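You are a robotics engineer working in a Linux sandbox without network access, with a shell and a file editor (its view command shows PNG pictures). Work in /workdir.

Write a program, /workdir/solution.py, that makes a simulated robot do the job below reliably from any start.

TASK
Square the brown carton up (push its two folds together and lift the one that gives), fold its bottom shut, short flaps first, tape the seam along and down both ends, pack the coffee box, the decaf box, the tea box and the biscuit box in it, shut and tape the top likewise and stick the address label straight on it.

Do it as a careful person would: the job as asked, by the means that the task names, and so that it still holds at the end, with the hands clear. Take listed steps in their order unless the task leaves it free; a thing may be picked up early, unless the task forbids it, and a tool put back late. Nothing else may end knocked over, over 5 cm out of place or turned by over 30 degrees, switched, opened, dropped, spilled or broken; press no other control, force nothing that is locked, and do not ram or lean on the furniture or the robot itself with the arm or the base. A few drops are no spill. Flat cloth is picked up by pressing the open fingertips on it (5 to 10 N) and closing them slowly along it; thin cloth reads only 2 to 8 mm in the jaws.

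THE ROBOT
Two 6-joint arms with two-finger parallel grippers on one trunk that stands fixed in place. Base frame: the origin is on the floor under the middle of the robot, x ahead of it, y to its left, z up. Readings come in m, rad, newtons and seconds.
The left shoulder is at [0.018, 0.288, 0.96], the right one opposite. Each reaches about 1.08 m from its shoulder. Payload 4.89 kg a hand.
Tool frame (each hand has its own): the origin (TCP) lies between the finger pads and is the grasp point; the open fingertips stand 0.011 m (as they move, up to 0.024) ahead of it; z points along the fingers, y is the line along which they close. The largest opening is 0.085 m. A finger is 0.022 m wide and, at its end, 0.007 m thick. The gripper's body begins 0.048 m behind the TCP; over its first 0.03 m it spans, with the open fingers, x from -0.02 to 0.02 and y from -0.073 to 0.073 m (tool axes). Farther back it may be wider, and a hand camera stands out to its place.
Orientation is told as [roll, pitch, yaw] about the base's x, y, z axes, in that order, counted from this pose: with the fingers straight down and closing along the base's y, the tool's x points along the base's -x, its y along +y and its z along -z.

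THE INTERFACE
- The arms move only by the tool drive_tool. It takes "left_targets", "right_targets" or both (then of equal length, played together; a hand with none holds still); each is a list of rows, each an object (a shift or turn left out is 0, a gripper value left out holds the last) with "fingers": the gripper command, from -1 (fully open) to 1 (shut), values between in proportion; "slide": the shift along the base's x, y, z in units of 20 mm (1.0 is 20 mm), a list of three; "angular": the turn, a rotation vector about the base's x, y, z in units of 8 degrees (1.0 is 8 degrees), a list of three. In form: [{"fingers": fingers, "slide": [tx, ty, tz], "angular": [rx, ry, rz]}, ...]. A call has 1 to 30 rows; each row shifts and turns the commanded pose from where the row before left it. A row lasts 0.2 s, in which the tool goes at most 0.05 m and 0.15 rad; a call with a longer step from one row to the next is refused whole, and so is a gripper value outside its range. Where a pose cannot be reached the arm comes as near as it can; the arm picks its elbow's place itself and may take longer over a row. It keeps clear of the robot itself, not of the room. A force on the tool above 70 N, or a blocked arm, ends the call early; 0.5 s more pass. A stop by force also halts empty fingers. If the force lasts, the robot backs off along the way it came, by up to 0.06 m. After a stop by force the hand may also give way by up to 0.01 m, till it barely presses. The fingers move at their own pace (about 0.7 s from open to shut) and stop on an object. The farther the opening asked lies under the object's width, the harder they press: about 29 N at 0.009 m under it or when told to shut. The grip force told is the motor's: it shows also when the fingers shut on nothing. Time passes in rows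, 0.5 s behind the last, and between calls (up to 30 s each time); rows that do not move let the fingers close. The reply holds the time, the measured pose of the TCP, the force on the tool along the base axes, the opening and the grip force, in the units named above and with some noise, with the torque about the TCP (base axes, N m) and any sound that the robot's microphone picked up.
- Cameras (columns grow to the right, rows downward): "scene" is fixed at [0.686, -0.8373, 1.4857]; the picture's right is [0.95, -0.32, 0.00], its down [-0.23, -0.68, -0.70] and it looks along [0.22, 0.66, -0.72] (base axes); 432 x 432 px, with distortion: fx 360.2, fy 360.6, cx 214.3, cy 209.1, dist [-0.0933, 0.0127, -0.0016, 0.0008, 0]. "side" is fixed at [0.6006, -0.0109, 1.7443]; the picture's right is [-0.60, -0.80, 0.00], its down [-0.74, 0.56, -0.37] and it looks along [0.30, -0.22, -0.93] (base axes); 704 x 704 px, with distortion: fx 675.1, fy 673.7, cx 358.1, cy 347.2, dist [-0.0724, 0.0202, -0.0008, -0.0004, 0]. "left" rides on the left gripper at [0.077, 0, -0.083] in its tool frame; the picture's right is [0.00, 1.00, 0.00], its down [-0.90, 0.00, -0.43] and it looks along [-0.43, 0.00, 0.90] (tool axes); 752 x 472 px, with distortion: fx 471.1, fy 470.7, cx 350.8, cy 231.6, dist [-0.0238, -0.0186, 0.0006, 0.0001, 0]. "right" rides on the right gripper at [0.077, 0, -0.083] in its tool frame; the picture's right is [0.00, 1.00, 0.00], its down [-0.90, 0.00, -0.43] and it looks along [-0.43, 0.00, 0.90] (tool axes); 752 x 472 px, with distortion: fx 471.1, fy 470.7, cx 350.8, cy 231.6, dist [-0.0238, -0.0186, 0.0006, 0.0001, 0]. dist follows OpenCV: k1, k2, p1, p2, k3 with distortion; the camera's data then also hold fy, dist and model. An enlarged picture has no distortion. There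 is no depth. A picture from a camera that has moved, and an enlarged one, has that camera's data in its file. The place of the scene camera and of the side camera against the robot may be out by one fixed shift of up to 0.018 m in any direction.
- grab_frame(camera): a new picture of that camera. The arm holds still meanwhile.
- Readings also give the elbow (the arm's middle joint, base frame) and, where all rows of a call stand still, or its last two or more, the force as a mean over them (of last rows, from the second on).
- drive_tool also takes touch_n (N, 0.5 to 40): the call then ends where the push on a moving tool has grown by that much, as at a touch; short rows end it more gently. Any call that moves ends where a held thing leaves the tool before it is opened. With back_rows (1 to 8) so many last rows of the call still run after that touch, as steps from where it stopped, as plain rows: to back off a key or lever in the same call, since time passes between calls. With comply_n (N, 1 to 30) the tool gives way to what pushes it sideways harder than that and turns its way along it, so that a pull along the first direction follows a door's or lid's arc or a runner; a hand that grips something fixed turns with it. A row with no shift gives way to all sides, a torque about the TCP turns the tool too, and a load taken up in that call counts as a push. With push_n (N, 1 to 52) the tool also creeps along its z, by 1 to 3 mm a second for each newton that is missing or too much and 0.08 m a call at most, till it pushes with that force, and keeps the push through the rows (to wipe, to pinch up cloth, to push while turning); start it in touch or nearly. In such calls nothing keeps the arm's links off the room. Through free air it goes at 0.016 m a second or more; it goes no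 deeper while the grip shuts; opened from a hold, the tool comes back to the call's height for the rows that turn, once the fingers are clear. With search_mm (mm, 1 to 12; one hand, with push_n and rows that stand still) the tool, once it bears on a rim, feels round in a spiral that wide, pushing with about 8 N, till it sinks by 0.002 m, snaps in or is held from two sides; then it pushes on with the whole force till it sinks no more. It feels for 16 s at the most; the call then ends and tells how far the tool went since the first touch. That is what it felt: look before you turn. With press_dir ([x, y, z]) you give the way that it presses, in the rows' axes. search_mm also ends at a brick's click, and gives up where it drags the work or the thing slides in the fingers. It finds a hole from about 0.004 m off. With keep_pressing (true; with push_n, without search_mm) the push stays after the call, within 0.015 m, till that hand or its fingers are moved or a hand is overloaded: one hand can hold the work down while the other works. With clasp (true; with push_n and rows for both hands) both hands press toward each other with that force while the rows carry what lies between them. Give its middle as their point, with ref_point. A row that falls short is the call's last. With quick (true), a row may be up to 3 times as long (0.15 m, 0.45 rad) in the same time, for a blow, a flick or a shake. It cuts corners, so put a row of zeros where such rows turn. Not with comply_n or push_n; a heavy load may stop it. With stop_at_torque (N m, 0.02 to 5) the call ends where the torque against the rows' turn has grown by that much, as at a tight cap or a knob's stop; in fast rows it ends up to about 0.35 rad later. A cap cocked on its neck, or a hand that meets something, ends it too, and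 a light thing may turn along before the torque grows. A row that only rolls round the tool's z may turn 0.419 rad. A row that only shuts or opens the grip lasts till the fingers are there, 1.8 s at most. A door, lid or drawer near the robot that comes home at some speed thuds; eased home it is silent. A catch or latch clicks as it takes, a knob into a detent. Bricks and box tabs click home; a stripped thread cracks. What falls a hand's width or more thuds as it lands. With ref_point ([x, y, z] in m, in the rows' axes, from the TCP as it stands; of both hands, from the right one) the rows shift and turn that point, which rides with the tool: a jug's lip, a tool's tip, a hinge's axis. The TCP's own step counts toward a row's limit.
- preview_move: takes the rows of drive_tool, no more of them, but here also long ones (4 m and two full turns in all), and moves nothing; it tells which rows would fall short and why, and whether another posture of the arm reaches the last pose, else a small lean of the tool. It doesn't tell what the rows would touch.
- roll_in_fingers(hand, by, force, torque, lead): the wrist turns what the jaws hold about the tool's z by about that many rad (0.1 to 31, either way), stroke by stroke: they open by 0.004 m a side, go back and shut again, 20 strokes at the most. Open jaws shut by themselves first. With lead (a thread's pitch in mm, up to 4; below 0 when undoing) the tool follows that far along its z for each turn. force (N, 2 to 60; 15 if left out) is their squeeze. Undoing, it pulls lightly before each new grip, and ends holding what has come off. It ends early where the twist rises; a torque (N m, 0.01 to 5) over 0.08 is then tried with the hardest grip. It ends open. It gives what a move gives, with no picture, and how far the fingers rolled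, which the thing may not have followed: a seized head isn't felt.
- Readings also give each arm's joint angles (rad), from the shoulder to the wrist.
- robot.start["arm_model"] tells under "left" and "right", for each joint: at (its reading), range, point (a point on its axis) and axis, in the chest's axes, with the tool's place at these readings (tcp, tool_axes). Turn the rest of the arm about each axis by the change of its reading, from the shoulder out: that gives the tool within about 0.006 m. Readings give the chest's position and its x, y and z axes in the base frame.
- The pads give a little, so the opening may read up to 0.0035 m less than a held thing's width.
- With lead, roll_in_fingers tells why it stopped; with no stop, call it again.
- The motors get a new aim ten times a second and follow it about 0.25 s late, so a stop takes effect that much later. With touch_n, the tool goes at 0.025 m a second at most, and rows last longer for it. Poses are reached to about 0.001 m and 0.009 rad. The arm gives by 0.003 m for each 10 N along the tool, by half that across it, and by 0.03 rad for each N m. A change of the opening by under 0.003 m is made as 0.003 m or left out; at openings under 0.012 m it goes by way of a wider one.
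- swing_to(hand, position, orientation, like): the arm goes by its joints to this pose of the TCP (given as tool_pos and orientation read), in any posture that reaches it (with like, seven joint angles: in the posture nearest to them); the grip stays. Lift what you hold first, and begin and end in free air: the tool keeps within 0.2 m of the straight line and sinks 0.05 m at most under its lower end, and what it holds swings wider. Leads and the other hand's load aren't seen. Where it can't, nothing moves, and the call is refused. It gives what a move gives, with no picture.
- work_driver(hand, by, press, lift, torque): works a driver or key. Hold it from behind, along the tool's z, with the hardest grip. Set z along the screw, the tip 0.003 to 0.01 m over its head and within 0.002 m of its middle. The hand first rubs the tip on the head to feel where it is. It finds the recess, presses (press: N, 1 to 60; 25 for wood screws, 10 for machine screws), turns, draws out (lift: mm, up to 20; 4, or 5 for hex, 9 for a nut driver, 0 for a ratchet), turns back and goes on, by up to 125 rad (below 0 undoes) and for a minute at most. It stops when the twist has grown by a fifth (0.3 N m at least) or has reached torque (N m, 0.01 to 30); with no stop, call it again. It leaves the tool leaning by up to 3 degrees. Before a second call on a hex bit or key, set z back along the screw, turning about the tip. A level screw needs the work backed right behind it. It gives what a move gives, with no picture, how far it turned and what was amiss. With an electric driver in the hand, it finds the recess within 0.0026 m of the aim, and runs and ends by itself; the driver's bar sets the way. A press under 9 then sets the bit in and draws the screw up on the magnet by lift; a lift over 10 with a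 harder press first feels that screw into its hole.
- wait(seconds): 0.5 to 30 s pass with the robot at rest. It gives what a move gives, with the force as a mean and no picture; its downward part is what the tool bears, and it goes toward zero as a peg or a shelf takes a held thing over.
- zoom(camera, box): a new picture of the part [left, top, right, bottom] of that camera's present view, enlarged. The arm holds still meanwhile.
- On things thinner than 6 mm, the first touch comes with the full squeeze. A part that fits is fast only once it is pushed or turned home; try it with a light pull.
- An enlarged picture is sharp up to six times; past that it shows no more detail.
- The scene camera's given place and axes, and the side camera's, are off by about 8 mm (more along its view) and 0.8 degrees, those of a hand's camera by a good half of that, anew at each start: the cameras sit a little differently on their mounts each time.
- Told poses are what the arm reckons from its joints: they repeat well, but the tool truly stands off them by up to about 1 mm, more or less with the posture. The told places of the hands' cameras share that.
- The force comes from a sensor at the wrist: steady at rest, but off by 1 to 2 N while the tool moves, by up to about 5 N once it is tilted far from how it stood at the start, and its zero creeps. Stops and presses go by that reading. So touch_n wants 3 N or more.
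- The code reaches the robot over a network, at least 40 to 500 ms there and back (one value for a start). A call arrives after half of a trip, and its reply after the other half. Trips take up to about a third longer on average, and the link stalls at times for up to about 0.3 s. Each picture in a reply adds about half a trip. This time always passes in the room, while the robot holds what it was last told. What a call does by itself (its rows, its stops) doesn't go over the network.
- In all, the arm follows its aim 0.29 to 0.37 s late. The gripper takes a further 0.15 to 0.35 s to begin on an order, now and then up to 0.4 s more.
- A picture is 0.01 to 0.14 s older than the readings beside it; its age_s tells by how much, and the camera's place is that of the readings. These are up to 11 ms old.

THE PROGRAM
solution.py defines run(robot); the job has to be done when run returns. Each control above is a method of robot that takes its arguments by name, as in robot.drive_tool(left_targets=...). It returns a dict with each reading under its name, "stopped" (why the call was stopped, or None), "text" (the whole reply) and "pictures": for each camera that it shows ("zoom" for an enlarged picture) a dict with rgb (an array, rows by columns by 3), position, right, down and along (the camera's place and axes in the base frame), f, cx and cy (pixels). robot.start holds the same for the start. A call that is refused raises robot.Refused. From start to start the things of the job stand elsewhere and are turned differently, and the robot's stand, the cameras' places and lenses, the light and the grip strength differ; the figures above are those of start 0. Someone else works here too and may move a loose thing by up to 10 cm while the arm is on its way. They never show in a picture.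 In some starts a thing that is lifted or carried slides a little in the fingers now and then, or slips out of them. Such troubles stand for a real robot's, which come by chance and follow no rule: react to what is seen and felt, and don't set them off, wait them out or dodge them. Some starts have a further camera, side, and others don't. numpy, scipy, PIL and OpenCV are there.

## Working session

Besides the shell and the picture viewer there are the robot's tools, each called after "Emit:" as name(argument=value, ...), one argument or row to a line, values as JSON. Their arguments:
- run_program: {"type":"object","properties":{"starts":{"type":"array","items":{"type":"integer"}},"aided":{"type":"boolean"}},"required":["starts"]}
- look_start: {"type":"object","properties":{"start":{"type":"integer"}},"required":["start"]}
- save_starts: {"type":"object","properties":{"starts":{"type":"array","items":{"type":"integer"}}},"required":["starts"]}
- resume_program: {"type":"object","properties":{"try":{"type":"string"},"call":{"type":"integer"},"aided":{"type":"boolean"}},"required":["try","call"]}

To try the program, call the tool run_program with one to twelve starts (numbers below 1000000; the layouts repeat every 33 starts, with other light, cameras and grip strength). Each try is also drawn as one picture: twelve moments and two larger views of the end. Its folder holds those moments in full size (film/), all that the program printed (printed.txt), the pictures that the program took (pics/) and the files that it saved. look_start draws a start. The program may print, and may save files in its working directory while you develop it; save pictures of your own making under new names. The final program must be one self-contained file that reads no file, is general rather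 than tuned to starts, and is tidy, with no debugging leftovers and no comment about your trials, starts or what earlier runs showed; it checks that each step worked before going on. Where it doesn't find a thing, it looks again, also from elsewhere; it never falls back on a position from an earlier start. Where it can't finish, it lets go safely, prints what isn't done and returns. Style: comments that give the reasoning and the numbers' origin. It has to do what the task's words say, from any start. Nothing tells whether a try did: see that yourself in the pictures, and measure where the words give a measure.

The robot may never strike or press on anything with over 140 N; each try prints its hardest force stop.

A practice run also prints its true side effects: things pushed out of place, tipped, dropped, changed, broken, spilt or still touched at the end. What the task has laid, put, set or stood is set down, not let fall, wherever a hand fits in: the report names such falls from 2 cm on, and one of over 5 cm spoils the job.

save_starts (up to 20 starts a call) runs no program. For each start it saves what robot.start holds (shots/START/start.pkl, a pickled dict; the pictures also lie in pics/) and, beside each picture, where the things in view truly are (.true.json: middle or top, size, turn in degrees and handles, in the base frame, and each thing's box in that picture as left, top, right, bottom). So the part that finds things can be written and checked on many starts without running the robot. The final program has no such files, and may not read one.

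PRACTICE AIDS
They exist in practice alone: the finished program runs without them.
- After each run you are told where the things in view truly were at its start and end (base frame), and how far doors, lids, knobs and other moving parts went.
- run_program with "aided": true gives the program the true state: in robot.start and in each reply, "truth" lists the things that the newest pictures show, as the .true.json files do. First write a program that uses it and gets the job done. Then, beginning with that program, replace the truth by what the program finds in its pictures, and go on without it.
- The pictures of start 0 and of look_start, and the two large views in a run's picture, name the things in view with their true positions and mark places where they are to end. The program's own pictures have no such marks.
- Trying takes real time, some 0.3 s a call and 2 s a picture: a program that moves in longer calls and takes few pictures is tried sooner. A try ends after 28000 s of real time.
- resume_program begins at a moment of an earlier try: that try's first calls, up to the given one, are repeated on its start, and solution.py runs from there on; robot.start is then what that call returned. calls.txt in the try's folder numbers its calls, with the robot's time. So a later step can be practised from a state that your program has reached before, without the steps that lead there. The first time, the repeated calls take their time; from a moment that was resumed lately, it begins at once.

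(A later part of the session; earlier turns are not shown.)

```bash
cd /workdir && sed -n 1,370p src/d_job.py
```

```text
# ---------------------------------------------------------------- the job

# The seam is turned this far from the bench's edge: then the right wrist, which follows the
# gun to the carton's left end, stays clear of the left arm, which holds the carton there.
WORK_YAW = 17.0
WORK_INSET = 0.09  # the carton's middle from the bench's edge: as near as it stands safely
PINCHED = 0.02     # how much of the label's 30 mm overhang goes between the fingers


def end_axes(hand, tilt, roll=0.0):
    """A hand at the carton's end: fingers side by side along it, wrist tilted outward."""
    return rot(Y, roll) @ rot(X, -SIDE[hand] * tilt) @ rot(Z, -SIDE[hand] * 90) @ DOWN


def edge_at(point, axes, opening):
    """The pose that puts the inner edge of the fingertips (in end_axes) on a point."""
    return tip_at(point, axes, opening, -HALF_FINGER)


def pinch_axes(hand, pitch):
    """A hand that points along x, pitched down, with one finger above the other and its camera outward."""
    return rot(Y, pitch - 90) @ rot(Z, -SIDE[hand] * 90) @ DOWN


def flat_block(place):
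    return centred_block(place, 2 * HALF_TUBE, 2 * HALF_FLAT, 0.013)


def gun_blocks(place):
    """The handle, the roll and the nose."""
    return [Block(place, (-0.065, -0.012, 0), (0.065, 0.012, 0.045)),
            Block(place, (0.062, -0.032, 0), (0.178, 0.084, 0.058)),
            Block(place, (0.178, -0.047, 0), (0.241, 0.02, 0.058))]


class Job:
    def __init__(self, robot):
        self.arms, self.eyes = Arms(robot), Eyes(robot)
        self.bench = None     # Block; its place lies on the near edge
        self.carton = None    # Place under the middle of its walls
        self.shape = None     # Shape that it has now
        self.spot = None      # Place where it is worked
        self.gun = self.gun_home = self.label = None
        self.boxes = {}       # those that are on the bench
        self.packed = []

    # ------------------------------------------------------------ getting about

    def obstacles(self, but=None):
        if self.bench is None:  # before the survey: keep well above any bench in reach
            return [Block(Place((0.4, 0, 0), 0), (0, -1, 0), (1, 1, 0.9))]
        blocks = {"bench": [self.bench], "carton": [self.shape.block(self.carton)],
                  "feeder": [centred_block(self.label, LABEL_LONG, 0.12, LABEL_HEIGHT)],
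                  "gun": gun_blocks(self.gun) if self.gun else [],
                  # The sheet of instructions and the wall stand behind the things of the job.
                  "back": [Block(self.bench.place, (0.4, -1.5, 0), (1, self.label.origin[1] + 0.05, 0.42))]}
        blocks.update({name: [centred_block(place, *BOXES[name])] for name, place in self.boxes.items()})
        return [block for name, group in blocks.items() if name != but for block in group]

    def travel(self, hand, pose, room=0.02, **how):
        """Go through free air. The other hand, if idle, gives way where it leaves too little room."""
        arms, other = self.arms, OTHER[hand]
        path = arms.route(hand, pose, self.obstacles())
        if (path is None or arms.apart(hand, pose) < room) and other not in arms.pressing:
            self.rest(other)
            path = arms.route(hand, pose, self.obstacles())
        if path is None:
            raise Trouble(f"no free way for the {hand} hand to {np.round(pose.p, 2)}")
        arms.follow({hand: path}, **how)

    def rest(self, hand):
        path = self.arms.route(hand, Pose(vec(0.48, 0.42 * SIDE[hand], 1.15), DOWN), self.obstacles())
        if path:
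            self.arms.follow({hand: path})

    def above(self, hand, pose, height):
        """The pose lifted, and tilted toward the shoulder if the arm needs that up there."""
        tip = pose.p + pose.R[:, 2] * tip_length(pose.w) + Z * height
        return tip_at(tip, leaning_to_reach(hand, [tip], pose.R, pose.w), pose.w)

    def snap(self, hand):
        arms, other = self.arms, OTHER[hand]
        return self.eyes.picture(hand, arms.pose(hand), arm_balls(other, arms.aim[other], arms.load[other]))

    def look(self, hand, eye, target, spin=0.0):
        """A picture of a target from a point, or from as near to it as the arm reaches."""
        back = unit((SHOULDER[hand] - eye) * (1, 1, 0))
        for drawn in np.arange(0, 0.4, 0.03):
            pose = camera_pose(eye + back * drawn, target, spin)
            if in_reach(hand, pose, 0.02):
                break
        self.travel(hand, pose, room=0.05)
        return self.snap(hand)

    # ------------------------------------------------------------ finding things

    def overview(self, shift=0.0):
        """Two pictures from high up, which together show all of the bench within reach."""
        return [self.look(hand, vec(0.56 + shift, y, 1.3 - shift), vec(0.8 + shift, y, BENCH_GUESS))
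                for hand, y in ((LEFT, 0.15 + shift), (RIGHT, -0.42 - shift))]

    def survey(self):
        # Views of the same things with the hand turned far both ways show how its camera really sits.
        pictures = [self.look(hand, vec(x, SIDE[hand] * y, 1.16), vec(0.85, 0, BENCH_GUESS), SIDE[hand] * spin)
                    for hand in HANDS for x, y, spin in ((0.64, 0.34, -65), (0.56, -0.06, 50))]
        pictures += self.overview()
        self.eyes.calibrate(pictures)
        self.take_stock(pictures)
        # Everything is seen from above, so its place depends on the bench's height: feel for that.
        on_bench = tip_at(self.parking(LEFT, "tea", [centred_block(self.boxes["tea"], *BOXES["tea"])], self.carton.origin).origin, DOWN, 0.0)
        self.travel(LEFT, moved(on_bench, Z * 0.06), room=0.12)
        lower = self.arms.feel(LEFT, on_bench, -Z, within=0.03)
        self.arms.go(LEFT, moved(on_bench, Z * 0.08))
        if lower is None or lower < -0.03:
            raise Trouble("the bench is not where it seemed to be")
        if abs(lower) > 0.002:
            self.eyes.height -= lower
            self.take_stock(pictures)
        self.gun_home = self.gun

    def take_stock(self, pictures):
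        for shift in (0.0, 0.06, -0.04):
            if shift:
                pictures += self.overview(shift)
            bench = self.eyes.bench(pictures)
            things = {name: bench and self.eyes.find(name, pictures, bench) for name in ("flat", "gun", "label", *BOXES)}
            if all(things.values()):
                break
        else:
            raise Trouble("not found: " + ", ".join(name for name in things if not things[name]))
        self.bench, self.shape = bench, Shape("flat")
        self.carton, self.gun, self.label = things["flat"], things["gun"], things["label"]
        self.boxes = {name: things[name] for name in BOXES}

    def find_again(self, name, pictures, guess):
        """A thing near its last place in close pictures; failing that, anywhere on the bench."""
        place = self.eyes.find(name, pictures, centred_block(guess, 0.25, 0.25, 0))
        for shift in (0.0, 0.06, -0.04):
            place = place or self.eyes.find(name, self.overview(shift), self.bench)
        if place is None:
            raise Trouble(f"the {name} is not to be seen")
        return place

    def see_carton(self, *shapes):
        """Measure the carton from both sides. Tells whether it is of the kind of the first shape."""
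        pictures, shapes = [], shapes or (self.shape,)
        for back, out, up in ((0.15, 0.22, 0.4), (0.22, 0.08, 0.46)):
            base = Place(self.carton.origin + Z * shapes[0].middle * 0.8, 0)
            for hand in HANDS:  # aimed a little high, since the fingers hide the picture's far part
                pictures.append(self.look(hand, base.at(-back, SIDE[hand] * out, up), base.at(0, 0, 0.07),
                                          -SIDE[hand] * math.degrees(math.atan2(out, back))))
            found = self.eyes.carton(pictures, self.carton, shapes)
            if found:
                self.carton, self.shape = found
                return self.shape.kind == shapes[0].kind
        raise Trouble("the carton does not look as it should")

    # ------------------------------------------------------------ boxes

    def box_grasp(self, name, upright):
        """The best hand and pose to take a box across its width, or None.

        The hand stands 12 mm off the middle toward its camera, which is what lets it set the box
        near the carton's end, and takes only the top 22 mm, which keeps its knuckles high.
        """
        place, (_, width, height) = self.boxes[name], BOXES[name]
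        around = self.obstacles(but=name)
        best = None
        leans = [(0, 0)] if upright else itertools.product((0, 12, -12, 24, -24, 36, -36), (0, 6, -6, 12, -12))
        for (pitch, tilt), spin, hand, spare in itertools.product(leans, (0, 180), HANDS, (0.02, 0.012)):
            axes = rot(Z, spin) @ rot(X, tilt) @ rot(Y, pitch) @ DOWN
            tip = rot(Z, spin) @ vec(-0.012, 0, height - 0.022)
            pose = place.pose(tip_at(tip, axes, width))._replace(w=width + spare)
            if not (in_reach(hand, pose) and in_reach(hand, moved(pose, Z * 0.06), 0.006)):
                continue
            balls = arm_balls(hand, pose)
            room = min(block.gap(balls) for block in around)
            score = (min(room, 0.006) * 1000 + spare * 100 - abs(pitch) / 8 - abs(tilt) / 2
                     - abs(posture(hand, pose).q[5]) / 3)
            if room > -0.002 and (best is None or score > best[0]):
                best = score, hand, pose
        return best and best[1:]

    def take_box(self, name, upright):
        """Lift a box. Gives the hand and its pose in the box's axes, or None if it has no grasp."""
        arms, (length, width, height) = self.arms, BOXES[name]
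        for _ in range(6):
            grasp = self.box_grasp(name, upright)
            if grasp is None:
                return None
            hand, pose = grasp
            self.travel(hand, self.above(hand, pose._replace(w=OPEN), 0.15), room=0.2)
            before = self.boxes[name]
            self.boxes[name] = place = self.find_again(name, [self.snap(hand)], before)
            grasp = self.box_grasp(name, upright)
            if grasp is None or grasp[0] != hand or not place.near(before, 0.025, 20, 180):
                continue
            pose = grasp[1]
            self.travel(hand, moved(pose, Z * 0.045), room=0.08)
            blocked = arms.go(hand, pose, step=0.005, touch=8)
            # 4 mm under its width holds the box with little more than the least force of the jaws.
            if not blocked and abs(arms.grip(hand, width - 0.004) - width + 0.001) < 0.0025:
                inside = corners((-1, 0, 1), (-1, 1), (0, 1)) * (length / 2 - 0.012, width / 2 - 0.012, height - 0.024) + Z * 0.012
                arms.load[hand] = np.c_[(place.points(inside) - pose.p) @ pose.R, np.full(len(inside), 0.014)]
                del self.boxes[name]
                self.carried = name, place
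                arms.shift(hand, Z * 0.06, step=0.015)
                return hand, Pose(place.local(pose.p), place.axes.T @ pose.R, width - 0.004)
            arms.go(hand, moved(pose, Z * 0.06), step=0.015)
        raise Trouble(f"the {name} box could not be picked up")

    def set_down(self, hand, pose, opening):
        """Lower what the hand holds until it stands, and open. Gives how much lower that was."""
        lower = self.arms.feel(hand, pose, -Z, within=0.014, force=3.5)
        self.arms.load[hand] = None
        self.arms.grip(hand, opening)
        return lower

    def parking(self, hand, name, keep_clear, near, grasp=None):
        """The nearest free place for a box, with room for the fingers, where the hand reaches well."""
        length, width, height = BOXES[name]
        around = self.obstacles(but=name)[1:] + keep_clear
        xs, ys = np.arange(0.06, 0.34, 0.015), np.arange(self.bench.low[1] + 0.06, self.bench.high[1] - 0.055, 0.015)
        points = sorted((self.bench.place.at(x, y) for x in xs for y in ys), key=lambda p: np.linalg.norm(p - near))
        for point, yaw in itertools.product(points, (0, 90, 180, 270)):
            place = Place(point, yaw)
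            outline = centred_block(place, length + 0.016, width + 0.05, height).foot()
            poses = [place.pose(pose) for pose in (Pose(Z * 0.1, DOWN), grasp and moved(grasp, Z * 0.06), grasp) if pose]
            if (all(block.gap(outline) > 0 for block in around) and all(in_reach(hand, pose, 0.025) for pose in poses)
                    and min(block.gap(arm_balls(hand, poses[-1]._replace(w=OPEN))) for block in self.obstacles(but=name)) > 0):
                return place
        raise Trouble(f"no room for the {name} box")

    def move_box(self, name, keep_clear):
        """Put a box out of the way, or where it can be taken upright."""
        taken = self.take_box(name, upright=False)
        if taken is None:
            return self.drag_box(name)
        hand, grasp = taken
        place = self.parking(hand, name, keep_clear, self.carried[1].origin, grasp)
        self.travel(hand, moved(place.pose(grasp), Z * 0.05), room=0.08, step=0.03)
        self.set_down(hand, place.pose(grasp), BOXES[name][1] + 0.016)
        self.boxes[name] = place
        self.arms.shift(hand, Z * 0.06, step=0.02)

    def drag_box(self, name):
        """Draw a box that lies too far off nearer, with a fingertip on its top."""
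        place, height = self.boxes[name], BOXES[name][2]
        hand = min(HANDS, key=lambda h: np.linalg.norm(place.origin - SHOULDER[h]))
        outline, around = centred_block(place, *BOXES[name]).foot(), self.obstacles(but=name)[1:]
        back = unit((SHOULDER[hand] - place.origin) * (1, 1, 0))
        way = max((rot(Z, angle) @ back * 0.07 for angle in (0, 20, -20, 40, -40, 60, -60)),
                  key=lambda by: min(0.01, *(block.gap(outline + (*(by * share), 0))
                                             for block in around for share in (0.5, 1))))
        top = place.at(z=height) - back * 0.008
        pose = tip_at(top, leaning_to_reach(hand, [top + Z * 0.03], DOWN, 0.0), 0.0)
        self.travel(hand, moved(pose, Z * 0.04), room=0.15)
        if self.arms.feel(hand, moved(pose, Z * 0.005), -Z) is not None:
            self.arms.shift(hand, -Z * 0.003, step=0.003)
            self.arms.shift(hand, way, step=0.008)
            self.boxes[name] = Place(place.origin + way, place.yaw)
        self.arms.shift(hand, Z * 0.05)

    def clear(self, zones):
        """Move the boxes out of some blocks of the bench."""
        for _ in range(10):
            gaps = {name: min(zone.gap(centred_block(place, *BOXES[name]).foot()) for zone in zones)
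                    for name, place in self.boxes.items()}
            if not gaps or min(gaps.values()) > 0:
                return
            crowding = [name for name in gaps if gaps[name] <= 0]
            self.move_box(min(crowding, key=lambda name: (self.box_grasp(name, False) is None, gaps[name])), zones)
        raise Trouble("the boxes stay in the way")

    def work_zone(self):
        """Room for the flat carton at the work spot and for the fingers at its folds."""
        return Block(self.spot, (-0.14, -0.31, 0), (0.14, 0.19, 0.1))

    def pack(self):
        """Two stacks of two on the carton's middle line: only there do the knuckles fit in."""
        arms = self.arms
        for index, name in enumerate(BOXES):
            side, floor = (1, -1)[index % 2], 2 * CARD + (BOXES["coffee"][2] if index >= 2 else 0)
            for _ in range(4):
                taken = self.take_box(name, upright=True)
                if taken:
                    break
                self.move_box(name, [self.work_zone()])
            else:
                raise Trouble(f"the {name} box cannot be taken upright")
            hand, grasp = taken
            # The camera goes toward the carton's middle; the boxes' ends stay 10 mm apart.
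            camera = grasp.R[:, 0]
            seat = Place(self.carton.at(0, side * 0.05, floor), self.carton.yaw - side * 90 * np.sign(camera[0]))
            pose = seat.pose(grasp)
            rim = HALF_SHUT + HALF_TUBE - floor
            self.travel(hand, self.above(hand, pose, rim + 0.025), room=0.15, step=0.03)
            entry = [self.above(hand, pose, rim - 0.07), moved(pose, Z * 0.03)]
            if arms.follow({hand: entry}, step=0.005, touch=8):
                raise Trouble(f"the {name} box does not go in")
            self.set_down(hand, pose, BOXES[name][1] + 0.012)
            self.packed.append(name)
            pose = pose._replace(w=arms.aim[hand].w)
            arms.follow({hand: [self.above(hand, pose, rim - 0.07), self.above(hand, pose, rim + 0.01)]}, step=0.02)

    # ------------------------------------------------------------ squaring

    def choose_spot(self):
        """As far to the right, away from the boxes, as the left arm and the gun allow."""
        edge = self.bench.place
        for y in np.arange(-0.2, 0.1, 0.01):
            spot = Place(edge.at(WORK_INSET, y), WORK_YAW)
            farthest = spot.pose(Pose(vec(0, -0.04, 0.13), rot(Z, -90) @ DOWN))  # the left hand, packing
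            fold = Block(spot, (-0.14, -0.31, 0), (0.14, 0, 0.1)).foot()
            if in_reach(LEFT, farthest, 0.016) and min(block.gap(fold) for block in gun_blocks(self.gun)) > 0.01:
                return spot
        raise Trouble("no room to work in")

    def bring_flat(self):
        """Slide the flat carton to the work spot, under a fingertip of each hand."""
        arms, goal = self.arms, self.spot.shifted(y=-HALF_WIDE)
        fixed = [*gun_blocks(self.gun), centred_block(self.label, 0.11, 0.11, LABEL_HEIGHT)]
        for _ in range(6):
            ways = [[self.carton.toward(goal, share, share ** late) for share in np.linspace(0, 1, 13)]
                    for late in (1, 2, 4, 0.5)]
            way = max(ways, key=lambda places: min(0.01, *(block.gap(flat_block(place).foot())
                                                           for place in places[1:] for block in fixed)))
            self.clear([self.work_zone()] + [centred_block(place, 0.27, 0.39, 0.1) for place in way[2::2]])
            self.see_carton(Shape("flat"))
            if self.carton.near(goal, 0.015, 4):
                return
            if not self.carton.near(way[0], 0.025, 8):
                continue
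            way = [Place(place.origin + (self.carton.origin - way[0].origin) * (1 - share), place.yaw)
                   for place, share in zip(way, np.linspace(0, 1, 13))]
            paths = {}
            for hand in HANDS:
                tips = [place.at(0, SIDE[hand] * 0.16, 0.009) for place in way]
                axes = leaning_to_reach(hand, tips + [tips[0] + Z * 0.05], end_axes(hand, 8), 0.0)
                paths[hand] = [tip_at(tip, axes, 0.0) for tip in tips]
                self.travel(hand, moved(paths[hand][0], Z * 0.05))
            for hand in HANDS:
                lower = arms.feel(hand, paths[hand][0], -Z)
                if lower is None:
                    raise Trouble("the flat carton is not felt")
                paths[hand] = [moved(pose, -Z * (lower + 14 * GIVE)) for pose in paths[hand]]
            arms.follow({hand: paths[hand][:1] for hand in HANDS}, step=0.003)
            arms.follow(paths, step=0.008)
            arms.follow({hand: [moved(paths[hand][-1], Z * 0.06)] for hand in HANDS}, step=0.02)
            self.carton = goal
        raise Trouble("the flat carton does not come to the work spot")

    def open_flat(self):
        """Push the folds together and swing the right one, which is hinged to the upper layer, up.

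        The left fingertips' edge bears on the lower layer and the right one's on the upper:
        pushed at other heights, the card only closes more tightly.
        """
        arms, flat, pair = self.arms, self.carton, 0.05

        def fingers(hand, y, z, tilt):
            return flat.pose(edge_at(vec(0, y, z), end_axes(hand, tilt), pair))

        def backstop(y, tilt):  # the fingers' outer corners stay on the bench as they tilt
            return fingers(LEFT, y, 2 * HALF_FINGER * sin(tilt) + sag[LEFT] - 0.0003, tilt)

        sag, gap = {}, 0.008
        tilts = {LEFT: 8, RIGHT: 12}
        beside = {hand: fingers(hand, SIDE[hand] * (HALF_FLAT + gap), 2 * HALF_FINGER * sin(tilts[hand]), tilts[hand])
                  for hand in HANDS}
```

```bash
cd /workdir && sed -n 371,720p src/d_job.py
```

```text
        for hand in HANDS:
            self.travel(hand, self.above(hand, beside[hand], 0.07))
        for hand in HANDS:
            lower = arms.feel(hand, beside[hand], -Z, within=0.016)
            if lower is None or lower < -0.003:  # it stands on the card: the carton has been moved
                return arms.follow({h: [moved(arms.aim[h], Z * 0.06)] for h in HANDS})
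            sag[hand] = -lower
        fold = HALF_FLAT + gap
        arms.go(LEFT, backstop(fold, 8), step=0.003)
        arms.feel(RIGHT, fingers(RIGHT, fold - 2 * HALF_FLAT, 0.0095 + sag[RIGHT], 12), flat.axes[:, 1], 2 * gap, 5)
        right = fold - 2 * HALF_FLAT
        # A lift of 12 mm takes the layers past their dead point; about 18 N then opens them.
        arms.go(RIGHT, fingers(RIGHT, right + 0.005, 0.0095 + sag[RIGHT], 12), step=0.003)
        arms.go(RIGHT, fingers(RIGHT, right + 0.006, 0.0215, 12), step=0.004)
        arms.follow({LEFT: [backstop(fold - 0.005, 8)], RIGHT: [fingers(RIGHT, right + 0.011, 0.0215, 12)]}, step=0.001)
        arms.follow({LEFT: [backstop(fold, 8)], RIGHT: [fingers(RIGHT, right + 0.006, 0.0265, 12)]}, step=0.001)

        def swung(angle):  # a radius 2 to 4 mm short keeps the edge in the fold and the carton on the bench
            radius = np.interp(angle, [13, 70, 85], [0.1465, 0.1465, 0.145])
            return fingers(RIGHT, fold + 0.003 - 2 * HALF_LONG - radius * cos(angle), CARD + radius * sin(angle),
                           np.interp(angle, [80, 110], [12, 0]))

        angles = span(13, 92, 4)
        arms.follow({LEFT: [backstop(fold + np.interp(a, [40, 90], [0.002, 0.005]), np.interp(a, [40, 75, 95], [8, 19, 28]))
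                            for a in angles], RIGHT: [swung(a) for a in angles]})
        away = moved(arms.aim[LEFT], flat.axes @ vec(0, 0.01, 0.01))
        arms.follow({LEFT: [away, moved(away, flat.axes @ vec(0, 0.02, 0.06)), moved(away, flat.axes @ vec(0, 0.14, 0.2))]})
        # The creases spring back by almost half, so the walls are taken well past square.
        arms.follow({RIGHT: [swung(a) for a in (*span(92, 124, 4), *span(120, 64, 6))]})
        arms.shift(RIGHT, flat.axes @ vec(0, -0.03, 0.04))
        self.carton, self.shape = flat.shifted(y=fold - HALF_LONG - HALF_WIDE * cos(66)), Shape("tube", shear=66)

    def square(self):
        for _ in range(3):
            self.bring_flat()
            self.open_flat()
            if self.see_carton(Shape("tube", shear=66), Shape("flat")):
                return
        raise Trouble("the carton does not open")

    def clasp(self, outline, goal, turn, shape):
        """Clasp the carton by its end walls and move it to a goal, turning it away from the robot.

        outline: its corners round the clasp in the plane of the turn (ahead, up). The hands turn
        with it, so they begin tilted toward the robot, the more the farther off the carton stands.
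        """
        arms, start = self.arms, self.carton
        outline = np.array(list(outline))

        def hands(share, gap, lift=0.0):
            place, angle = start.toward(goal, share), turn * share
            height = (outline @ vec(sin(angle), -cos(angle))).max() + 0.012 * math.sqrt(abs(sin(180 * share))) + lift
            return {hand: place.pose(edge_at(vec(0, SIDE[hand] * (HALF_LONG + CARD + gap), height),
                                             end_axes(hand, 33, angle - first), 0.0)) for hand in HANDS}

        def both(*poses):
            return {hand: [pose[hand] for pose in poses] for hand in HANDS}

        for first in range(58 if turn else 30, 84, 4):
            if all(in_reach(hand, hands(1, 0, 0.02)[hand], 0.006) for hand in HANDS):
                break
        for hand, pose in hands(0, 0.045, 0.02).items():
            self.travel(hand, pose)
        arms.follow(both(hands(0, 0.02)), step=0.02)
        arms.follow(both(hands(0, -0.004)), step=0.004)  # about 10 N
        arms.follow(both(*(hands(share, -0.004) for share in np.linspace(0, 1, 24))))
        arms.follow(both(hands(1, 0.004), hands(1, 0.02), hands(1, 0.05, 0.02)), step=0.008)
        self.carton, self.shape = goal, shape

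    def stand_up(self):
        """Stand the tube on its top flaps, so that the bottom faces up."""
        half = HALF_WIDE * sin(self.shape.shear) + CARD
        self.clasp(itertools.product((-HALF_TUBE, HALF_TUBE), (-half, half)), self.spot, 90, Shape("inverted", 80))

    def turn_over(self):
        half = HALF_WIDE + CARD
        self.clasp(itertools.product((-half, half), (-HALF_TUBE, HALF_SHUT)), self.spot, 90, Shape("lying"))
        self.clasp(itertools.product((-HALF_TUBE, HALF_SHUT), (-half, half)), self.spot, 90, Shape("upright"))

    # ------------------------------------------------------------ folding

    def fold_short_flaps(self, most):
        """Fold both short flaps at once, so that the pushes cancel, and leave the right hand on them."""
        arms, pair = self.arms, 0.04

        def on_flap(hand, angle, radius=0.058, tilt=None, gap=0.0):
            axes = end_axes(hand, np.interp(angle, [0, 90], [30, 18]) if tilt is None else tilt)
            along, out = vec(0, -SIDE[hand] * sin(angle), cos(angle)), vec(0, SIDE[hand] * cos(angle), sin(angle))
            point = vec(0, SIDE[hand] * HALF_LONG, self.shape.middle + SHORT_HINGE) + along * radius
            return self.carton.pose(tip_at(point + out * (CARD + HALF_FINGER * abs(out @ axes[:, 0]) + gap), axes, pair))

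        for hand in HANDS:
            self.travel(hand, on_flap(hand, 0, gap=0.03))
        angles = (*span(-10, most, 5), *span(most, 88, 8))
        arms.follow({hand: [on_flap(hand, a) for a in angles] for hand in HANDS})
        # The left hand keeps its flap down from near the crease, leaning out of the right one's way.
        arms.follow({LEFT: [on_flap(LEFT, 88, 0.03, 48)], RIGHT: [on_flap(RIGHT, 88)]}, step=0.008)
        arms.pressing[LEFT] = arms.aim[LEFT]
        arms.follow({RIGHT: [on_flap(RIGHT, a) for a in span(88, 40, 10)] + [on_flap(RIGHT, 40, 0.1, gap=0.03)]})

        def astride(y, height):  # beyond the seam, where the near flap does not reach
            point = vec(0.042, y, self.shape.middle + SHORT_HINGE + CARD + height)
            return self.carton.pose(tip_at(point, rot(Z, spin) @ DOWN, OPEN))

        # The camera goes behind, as nearly as the wrist's range allows.
        for spin in (180, 185, 175, 190, 170, 195, 165, 200, 160):
            if all(in_reach(RIGHT, astride(y, 0)) and abs(posture(RIGHT, astride(y, 0)).q[5]) < 2.91 for y in (0, -0.025)):
                break
        self.travel(RIGHT, self.above(RIGHT, astride(-0.025, 0), 0.1))
        arms.follow({RIGHT: [astride(-0.025, 0.05), astride(-0.02, 0.03), astride(-0.008, 0.012), astride(0, -0.003)]},
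                    step=0.008)
        arms.pressing[RIGHT] = arms.aim[RIGHT]
        arms.follow({LEFT: [on_flap(LEFT, 88, 0.03, 48, 0.015), on_flap(LEFT, 30, 0.05, 48, 0.04)]}, step=0.02)

    def fold_long_flap(self, hand, side, y, axes):
        """Press on a long flap's edge and lead it down. A plain push would only slide the carton.

        axes gives the hand's axes for each angle of the flap. Gives the way to let the flap up again.
        """
        arms = self.arms

        def on_edge(angle, radius, lift=0.0):
            along, out = vec(-side * sin(angle), 0, cos(angle)), vec(side * cos(angle), 0, sin(angle))
            point = vec(side * HALF_WIDE, y, self.shape.middle + LONG_HINGE + lift) + along * radius + out * CARD
            return self.carton.pose(tip_at(point, axes(angle), 0.0))

        self.travel(hand, self.above(hand, on_edge(0, FLAP), 0.03))
        lower = arms.feel(hand, on_edge(0, FLAP), -Z)
        if lower is None:
            raise Trouble("a long flap is not where it should be")
        # 3 mm inside the edge gives about 10 N, enough to hold the carton by friction.
        arms.follow({hand: [on_edge(a, np.interp(a, [30, 60, 90], [0.072, 0.068, 0.06]),
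                                    -lower * max(0, 1 - a / 90) + 0.004 * max(0, a / 30 - 2)) for a in span(0, 92, 3)]})
        arms.pressing[hand] = arms.aim[hand]
        return [on_edge(a, 0.062, 0.006) for a in span(90, 35, 12)] + [on_edge(25, 0.07, 0.04)]

    def fold(self, most):
        """Short flaps, near flap, far flap. Let go, the long ones spring halfway back."""
        arms = self.arms
        for _ in range(4):
            self.see_carton()
            near_done, far_done = self.shape.near > 25, self.shape.far > 25
            if near_done and far_done:
                return
            if not (near_done or far_done):
                self.fold_short_flaps(most)
            if not near_done:
                leave = self.fold_long_flap(LEFT, -1, 0.06, lambda angle: rot(X, -14) @ rot(Y, -20 - angle / 5) @ DOWN)
                if RIGHT in arms.pressing:  # even when it has sprung back, that flap keeps the short ones down
                    arms.go(RIGHT, self.above(RIGHT, arms.aim[RIGHT], 0.11), step=0.02)
                arms.follow({LEFT: leave}, step=0.02)
            if not far_done:
                top = self.carton.at(HALF_WIDE, -0.03, self.shape.middle + HALF_TUBE + 0.01)
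                axes = self.carton.axes.T @ leaning_to_reach(RIGHT, [top], self.carton.axes @ DOWN, 0.0)
                arms.follow({RIGHT: self.fold_long_flap(RIGHT, 1, -0.03, lambda angle: axes)}, step=0.02)
            self.shape = self.shape._replace(shear=90, short=88, near=45, far=45)
        raise Trouble("the flaps do not fold")

    def hold_seam(self):
        """Press both long flaps flat near the left end, with a finger on each."""
        arms = self.arms
        hold = self.carton.pose(tip_at(vec(0, 0.085, self.shape.middle + HALF_SHUT), end_axes(LEFT, 25), 0.064))
        self.travel(LEFT, moved(hold, Z * 0.08))
        zero = arms.force(LEFT)
        arms.go(LEFT, hold, step=0.01)
        arms.bear(LEFT, moved(hold, -Z * 0.007), -Z, 24, zero)
        if abs(arms.pose(LEFT).p[2] - hold.p[2]) > 0.006:
            raise Trouble("the flaps do not lie flat")
        self.shape = self.shape._replace(short=90, near=90, far=90)

    # ------------------------------------------------------------ taping

    def gun_grasp(self, place):
        return place.pose(Pose(GUN_GRIP, DOWN, 0.05))

    def take_gun(self):
        arms = self.arms
        for _ in range(6):
            before = self.gun
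            picture = self.look(RIGHT, Place(before.at(0.05), 0).at(-0.1, 0, 0.33), before.at(0.08))
            self.gun = self.find_again("gun", [picture], before)
            if not self.gun.near(before, 0.03, 15):
                continue
            pose = self.gun_grasp(self.gun)
            self.travel(RIGHT, moved(pose, Z * 0.06))
            blocked = arms.go(RIGHT, pose, step=0.005, touch=8)
            if not blocked and abs(arms.grip(RIGHT, 0.0) - HANDLE_WIDTH) < 0.003:
                wheel = [(*(GUN_HUB + (0.034 * cos(a), 0.034 * sin(a), 0)), 0.03) for a in range(0, 360, 45)]
                balls = np.vstack([rod((-0.055, 0, 0.03), (0.06, 0, 0.03), 0.017), wheel,
                                   *(rod((0.185, -0.015, z), (0.225, -0.033, z), 0.014) for z in (0.014, 0.044))])
                arms.load[RIGHT] = placed(balls - (*GUN_GRIP, 0), 0, DOWN)
                self.gun = None
                return arms.shift(RIGHT, Z * 0.07, step=0.015)
            arms.go(RIGHT, moved(pose, Z * 0.07), step=0.015)
        raise Trouble("the tape gun could not be picked up")

    def put_gun_back(self):
        pose = self.gun_grasp(self.gun_home)._replace(w=0.0)
        self.travel(RIGHT, moved(pose, Z * 0.07), step=0.03)
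        self.set_down(RIGHT, pose, 0.05)
        self.gun = self.gun_home
        self.arms.shift(RIGHT, Z * 0.07, step=0.02)

    def lay_tape(self):
        """One strip up the right end, along the seam and down the left end.

        The gun hangs from the hand with its roller trailing by 13 to 50 degrees: a leading roller
        catches on the carton's edge, and at under 45 the blade would meet the left wall first.
        The tape sticks from about 4 N on, while 8 N across the gun would prise the jaws open.
        """
        arms, top, end = self.arms, self.shape.middle + HALF_SHUT, HALF_LONG + CARD
        along = self.carton.axes[:, 1]
        error = {"along": 0.0, "nose": 0.0}  # of the carton's place and of the gun's length, as felt
        soft = 0.0009  # what the wrist gives, at the roller, for each newton across the gun

        def roller(y, z, facing, trail, force=0.0, off=0.0):
            """The pose that presses the roller on a point whose surface faces that far from up."""
            normal = vec(0, sin(facing), cos(facing))
            nose, side = vec(0, -sin(trail), -cos(trail)), vec(0, -cos(trail), sin(trail))
            gun = np.c_[nose, side, np.cross(nose, side)]
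            lever = gun @ (GUN_ROLLER + X * error["nose"] - GUN_GRIP)
            across = normal - unit(lever) * (normal @ unit(lever))
            centre = vec(0, y + error["along"], top + z) + normal * (ROLLER_RADIUS + off)
            return self.carton.pose(Pose(centre - lever - force * (GIVE * normal + soft * across), gun @ DOWN, 0.0))

        def drive(*poses, step=0.008):
            arms.follow({RIGHT: list(poses)}, step=step, turn=5)

        def press_on_top(y, trail):
            error["nose"] -= arms.bear(RIGHT, roller(y, 0, 0, trail, 7), -Z, 7, zero, 0.0006) / cos(trail)

        self.travel(RIGHT, roller(-end, -0.05, -90, 13, off=0.05), step=0.03, turn=5)
        arms.go(RIGHT, roller(-end, -0.05, -90, 13, off=0.015), step=0.015, settle=True)
        zero = arms.force(RIGHT)
        error["along"] += arms.bear(RIGHT, roller(-end, -0.05, -90, 13, 6.5), along, 5.6, zero, GIVE + soft)
        # The corner is a step: the short flap's crease lies 7.5 mm under the long flaps' top.
        drive(roller(-end, -0.014, -90, 13, 6.5), roller(-end, -0.0075, -85, 14, 4), roller(-end, -0.0075, -70, 16, 3),
              *(roller(-HALF_LONG, 0, *turn) for turn in ((-60, 18, 2), (-40, 22, 2), (-20, 26, 3), (0, 30, 5))), step=0.02)
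        press_on_top(-0.104, 33)
        drive(roller(-0.06, 0, 0, 42, 7))
        press_on_top(-0.06, 42)

        # The tape now holds the flaps. The left hand leaves the seam for the far left corner.
        holds = [self.carton.pose(tip_at(vec(0.066, 0.07, top + 0.007), lean(toward, 60, -158), 0.0))
                 for toward in (45, 50, 55)]
        hold = next((pose for pose in holds if in_reach(LEFT, moved(pose, Z * 0.04), 0.006)), holds[-1])
        arms.shift(LEFT, Z * 0.04, step=0.012)
        self.travel(LEFT, moved(hold, Z * 0.04))
        arms.bear(LEFT, moved(hold, -Z * 0.009), -Z, 22, arms.force(LEFT))

        for y in (0.0, 0.05, 0.1):
            drive(roller(y, 0, 0, 50, 7))
            press_on_top(y, 50)
        drive(*(roller(HALF_LONG, 0, facing, 50, force) for facing, force in ((0, 5), (20, 3), (40, 2), (60, 1))),
              roller(end, -0.0075, 70, 50, 1), roller(end, -0.0075, 90, 50, 1), step=0.02)
        error["along"] -= arms.bear(RIGHT, roller(end, -0.014, 90, 50, 6), -along, 5.6, zero, 0.001)
        drive(roller(end, -0.055, 90, 50, 6), step=0.005)
        # Drawn away with the blade turned toward it, the tape parts at the last point pressed.
        drive(roller(end, -0.055, 90, 48, off=0.015), roller(end, -0.05, 90, 25, off=0.045),
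              roller(end, 0.06, 90, 16, off=0.06), roller(0, 0.06, 0, 14), step=0.015)
        arms.shift(LEFT, Z * 0.04, step=0.015)

    def tape(self):
        self.take_gun()
        self.hold_seam()
        self.lay_tape()
        self.put_gun_back()
        self.see_carton()

    # ------------------------------------------------------------ the label

    def label_grasp(self):
        """A hand and its pose that pinch the label's overhang from the front, or None."""
        for pitch, hand in itertools.product((25, 32, 39), HANDS):
            axes = pinch_axes(hand, pitch)
            pose = self.label.pose(tip_at(vec(PINCHED - LABEL_LONG / 2, 0, LABEL_HEIGHT), axes, 0.0))._replace(w=0.03)
            before = moved(pose, -self.label.axes[:, 0] * 0.04)
            if in_reach(hand, pose) and in_reach(hand, moved(pose, Z * 0.1)) and all(
                    block.gap(arm_balls(hand, each)) > 0.01 for each in (pose, before) for block in self.obstacles(but="feeder")):
                return hand, pose
        return None

    def slide_aside(self):
        """Move the shut carton along the bench's edge until it no longer stands before the label."""
        start = self.carton
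        for shift in sorted(np.arange(-0.24, 0.3, 0.02), key=abs):
            self.carton = goal = Place(start.origin + Y * shift, start.yaw)
            fingers = centred_block(goal, 0.16, 0.4, 0.1).foot()
            if (self.label_grasp() and min(block.gap(fingers) for block in gun_blocks(self.gun)) > 0
                    and all(in_reach(hand, goal.pose(edge_at(vec(0, SIDE[hand] * HALF_LONG, 0.08), end_axes(hand, 33, -30), 0.0)))
                            for hand in HANDS)):
                self.carton = start
                return self.clasp([(0, -HALF_SHUT)], goal, 0, self.shape)
        raise Trouble("the label cannot be reached")

    def take_label(self):
        arms = self.arms
        for _ in range(5):
            before = self.label
            hand = LEFT if before.origin[1] > -0.05 else RIGHT
            self.label = self.find_again("label", [self.look(hand, before.at(-0.17, 0, 0.3), before.at(z=LABEL_HEIGHT))], before)
            if self.label_grasp() is None:
                self.slide_aside()
                self.see_carton()
                continue
            hand, pose = self.label_grasp()
            ahead = self.label.axes[:, 0]
            self.travel(hand, moved(pose, Z * 0.03 - ahead * 0.04), room=0.1)
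            arms.follow({hand: [moved(pose, -ahead * 0.04), pose]}, step=0.008)
            arms.grip(hand, 0.0)
            arms.follow({hand: [moved(pose._replace(w=0.0), Z * up - ahead * back) for up, back in ((0.03, 0.005), (0.13, 0.02))]},
                        step=0.008)
            return hand
        raise Trouble("the label could not be picked up")

    def stick_label(self):
        """Hang the label's free end on the near flap, lay the rest down behind it and rub it on."""
        arms, top = self.arms, 2 * HALF_SHUT
        self.see_carton()
        hand = self.take_label()
        other, side, middle = OTHER[hand], SIDE[hand], -HALF_WIDE / 2
        free = LABEL_LONG - PINCHED

        def holding(y, z, pitch, opening=0.0):
            return self.carton.pose(tip_at(vec(middle, side * y, top + z), rot(Z, -side * 90) @ pinch_axes(hand, pitch), opening))

        def rubbing(y, z):
            return self.carton.pose(tip_at(vec(middle, side * y, top + z), rot(X, side * 12) @ rot(Y, -8) @ rot(Z, side * 90) @ DOWN, 0.024))

        self.travel(hand, holding(0.045, 0.13, 5), room=0.15, step=0.02)
        self.snap(hand)
        arms.go(hand, holding(0.045, 0.06, 5), step=0.005)
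        self.snap(hand)

    # ------------------------------------------------------------ the whole

    def prepare(self):
        self.survey()
        self.spot = self.choose_spot()

    def fill(self):
        self.see_carton()
        self.pack()

    def steps(self):
        return [("find the things", self.prepare), ("square the carton", self.square), ("stand it up", self.stand_up),
                ("fold the bottom", lambda: self.fold(132)), ("tape the bottom", self.tape), ("turn it over", self.turn_over),
                ("pack the boxes", self.fill), ("fold the top", lambda: self.fold(97)), ("tape the top", self.tape),
                ("stick the label on", self.stick_label)]
```

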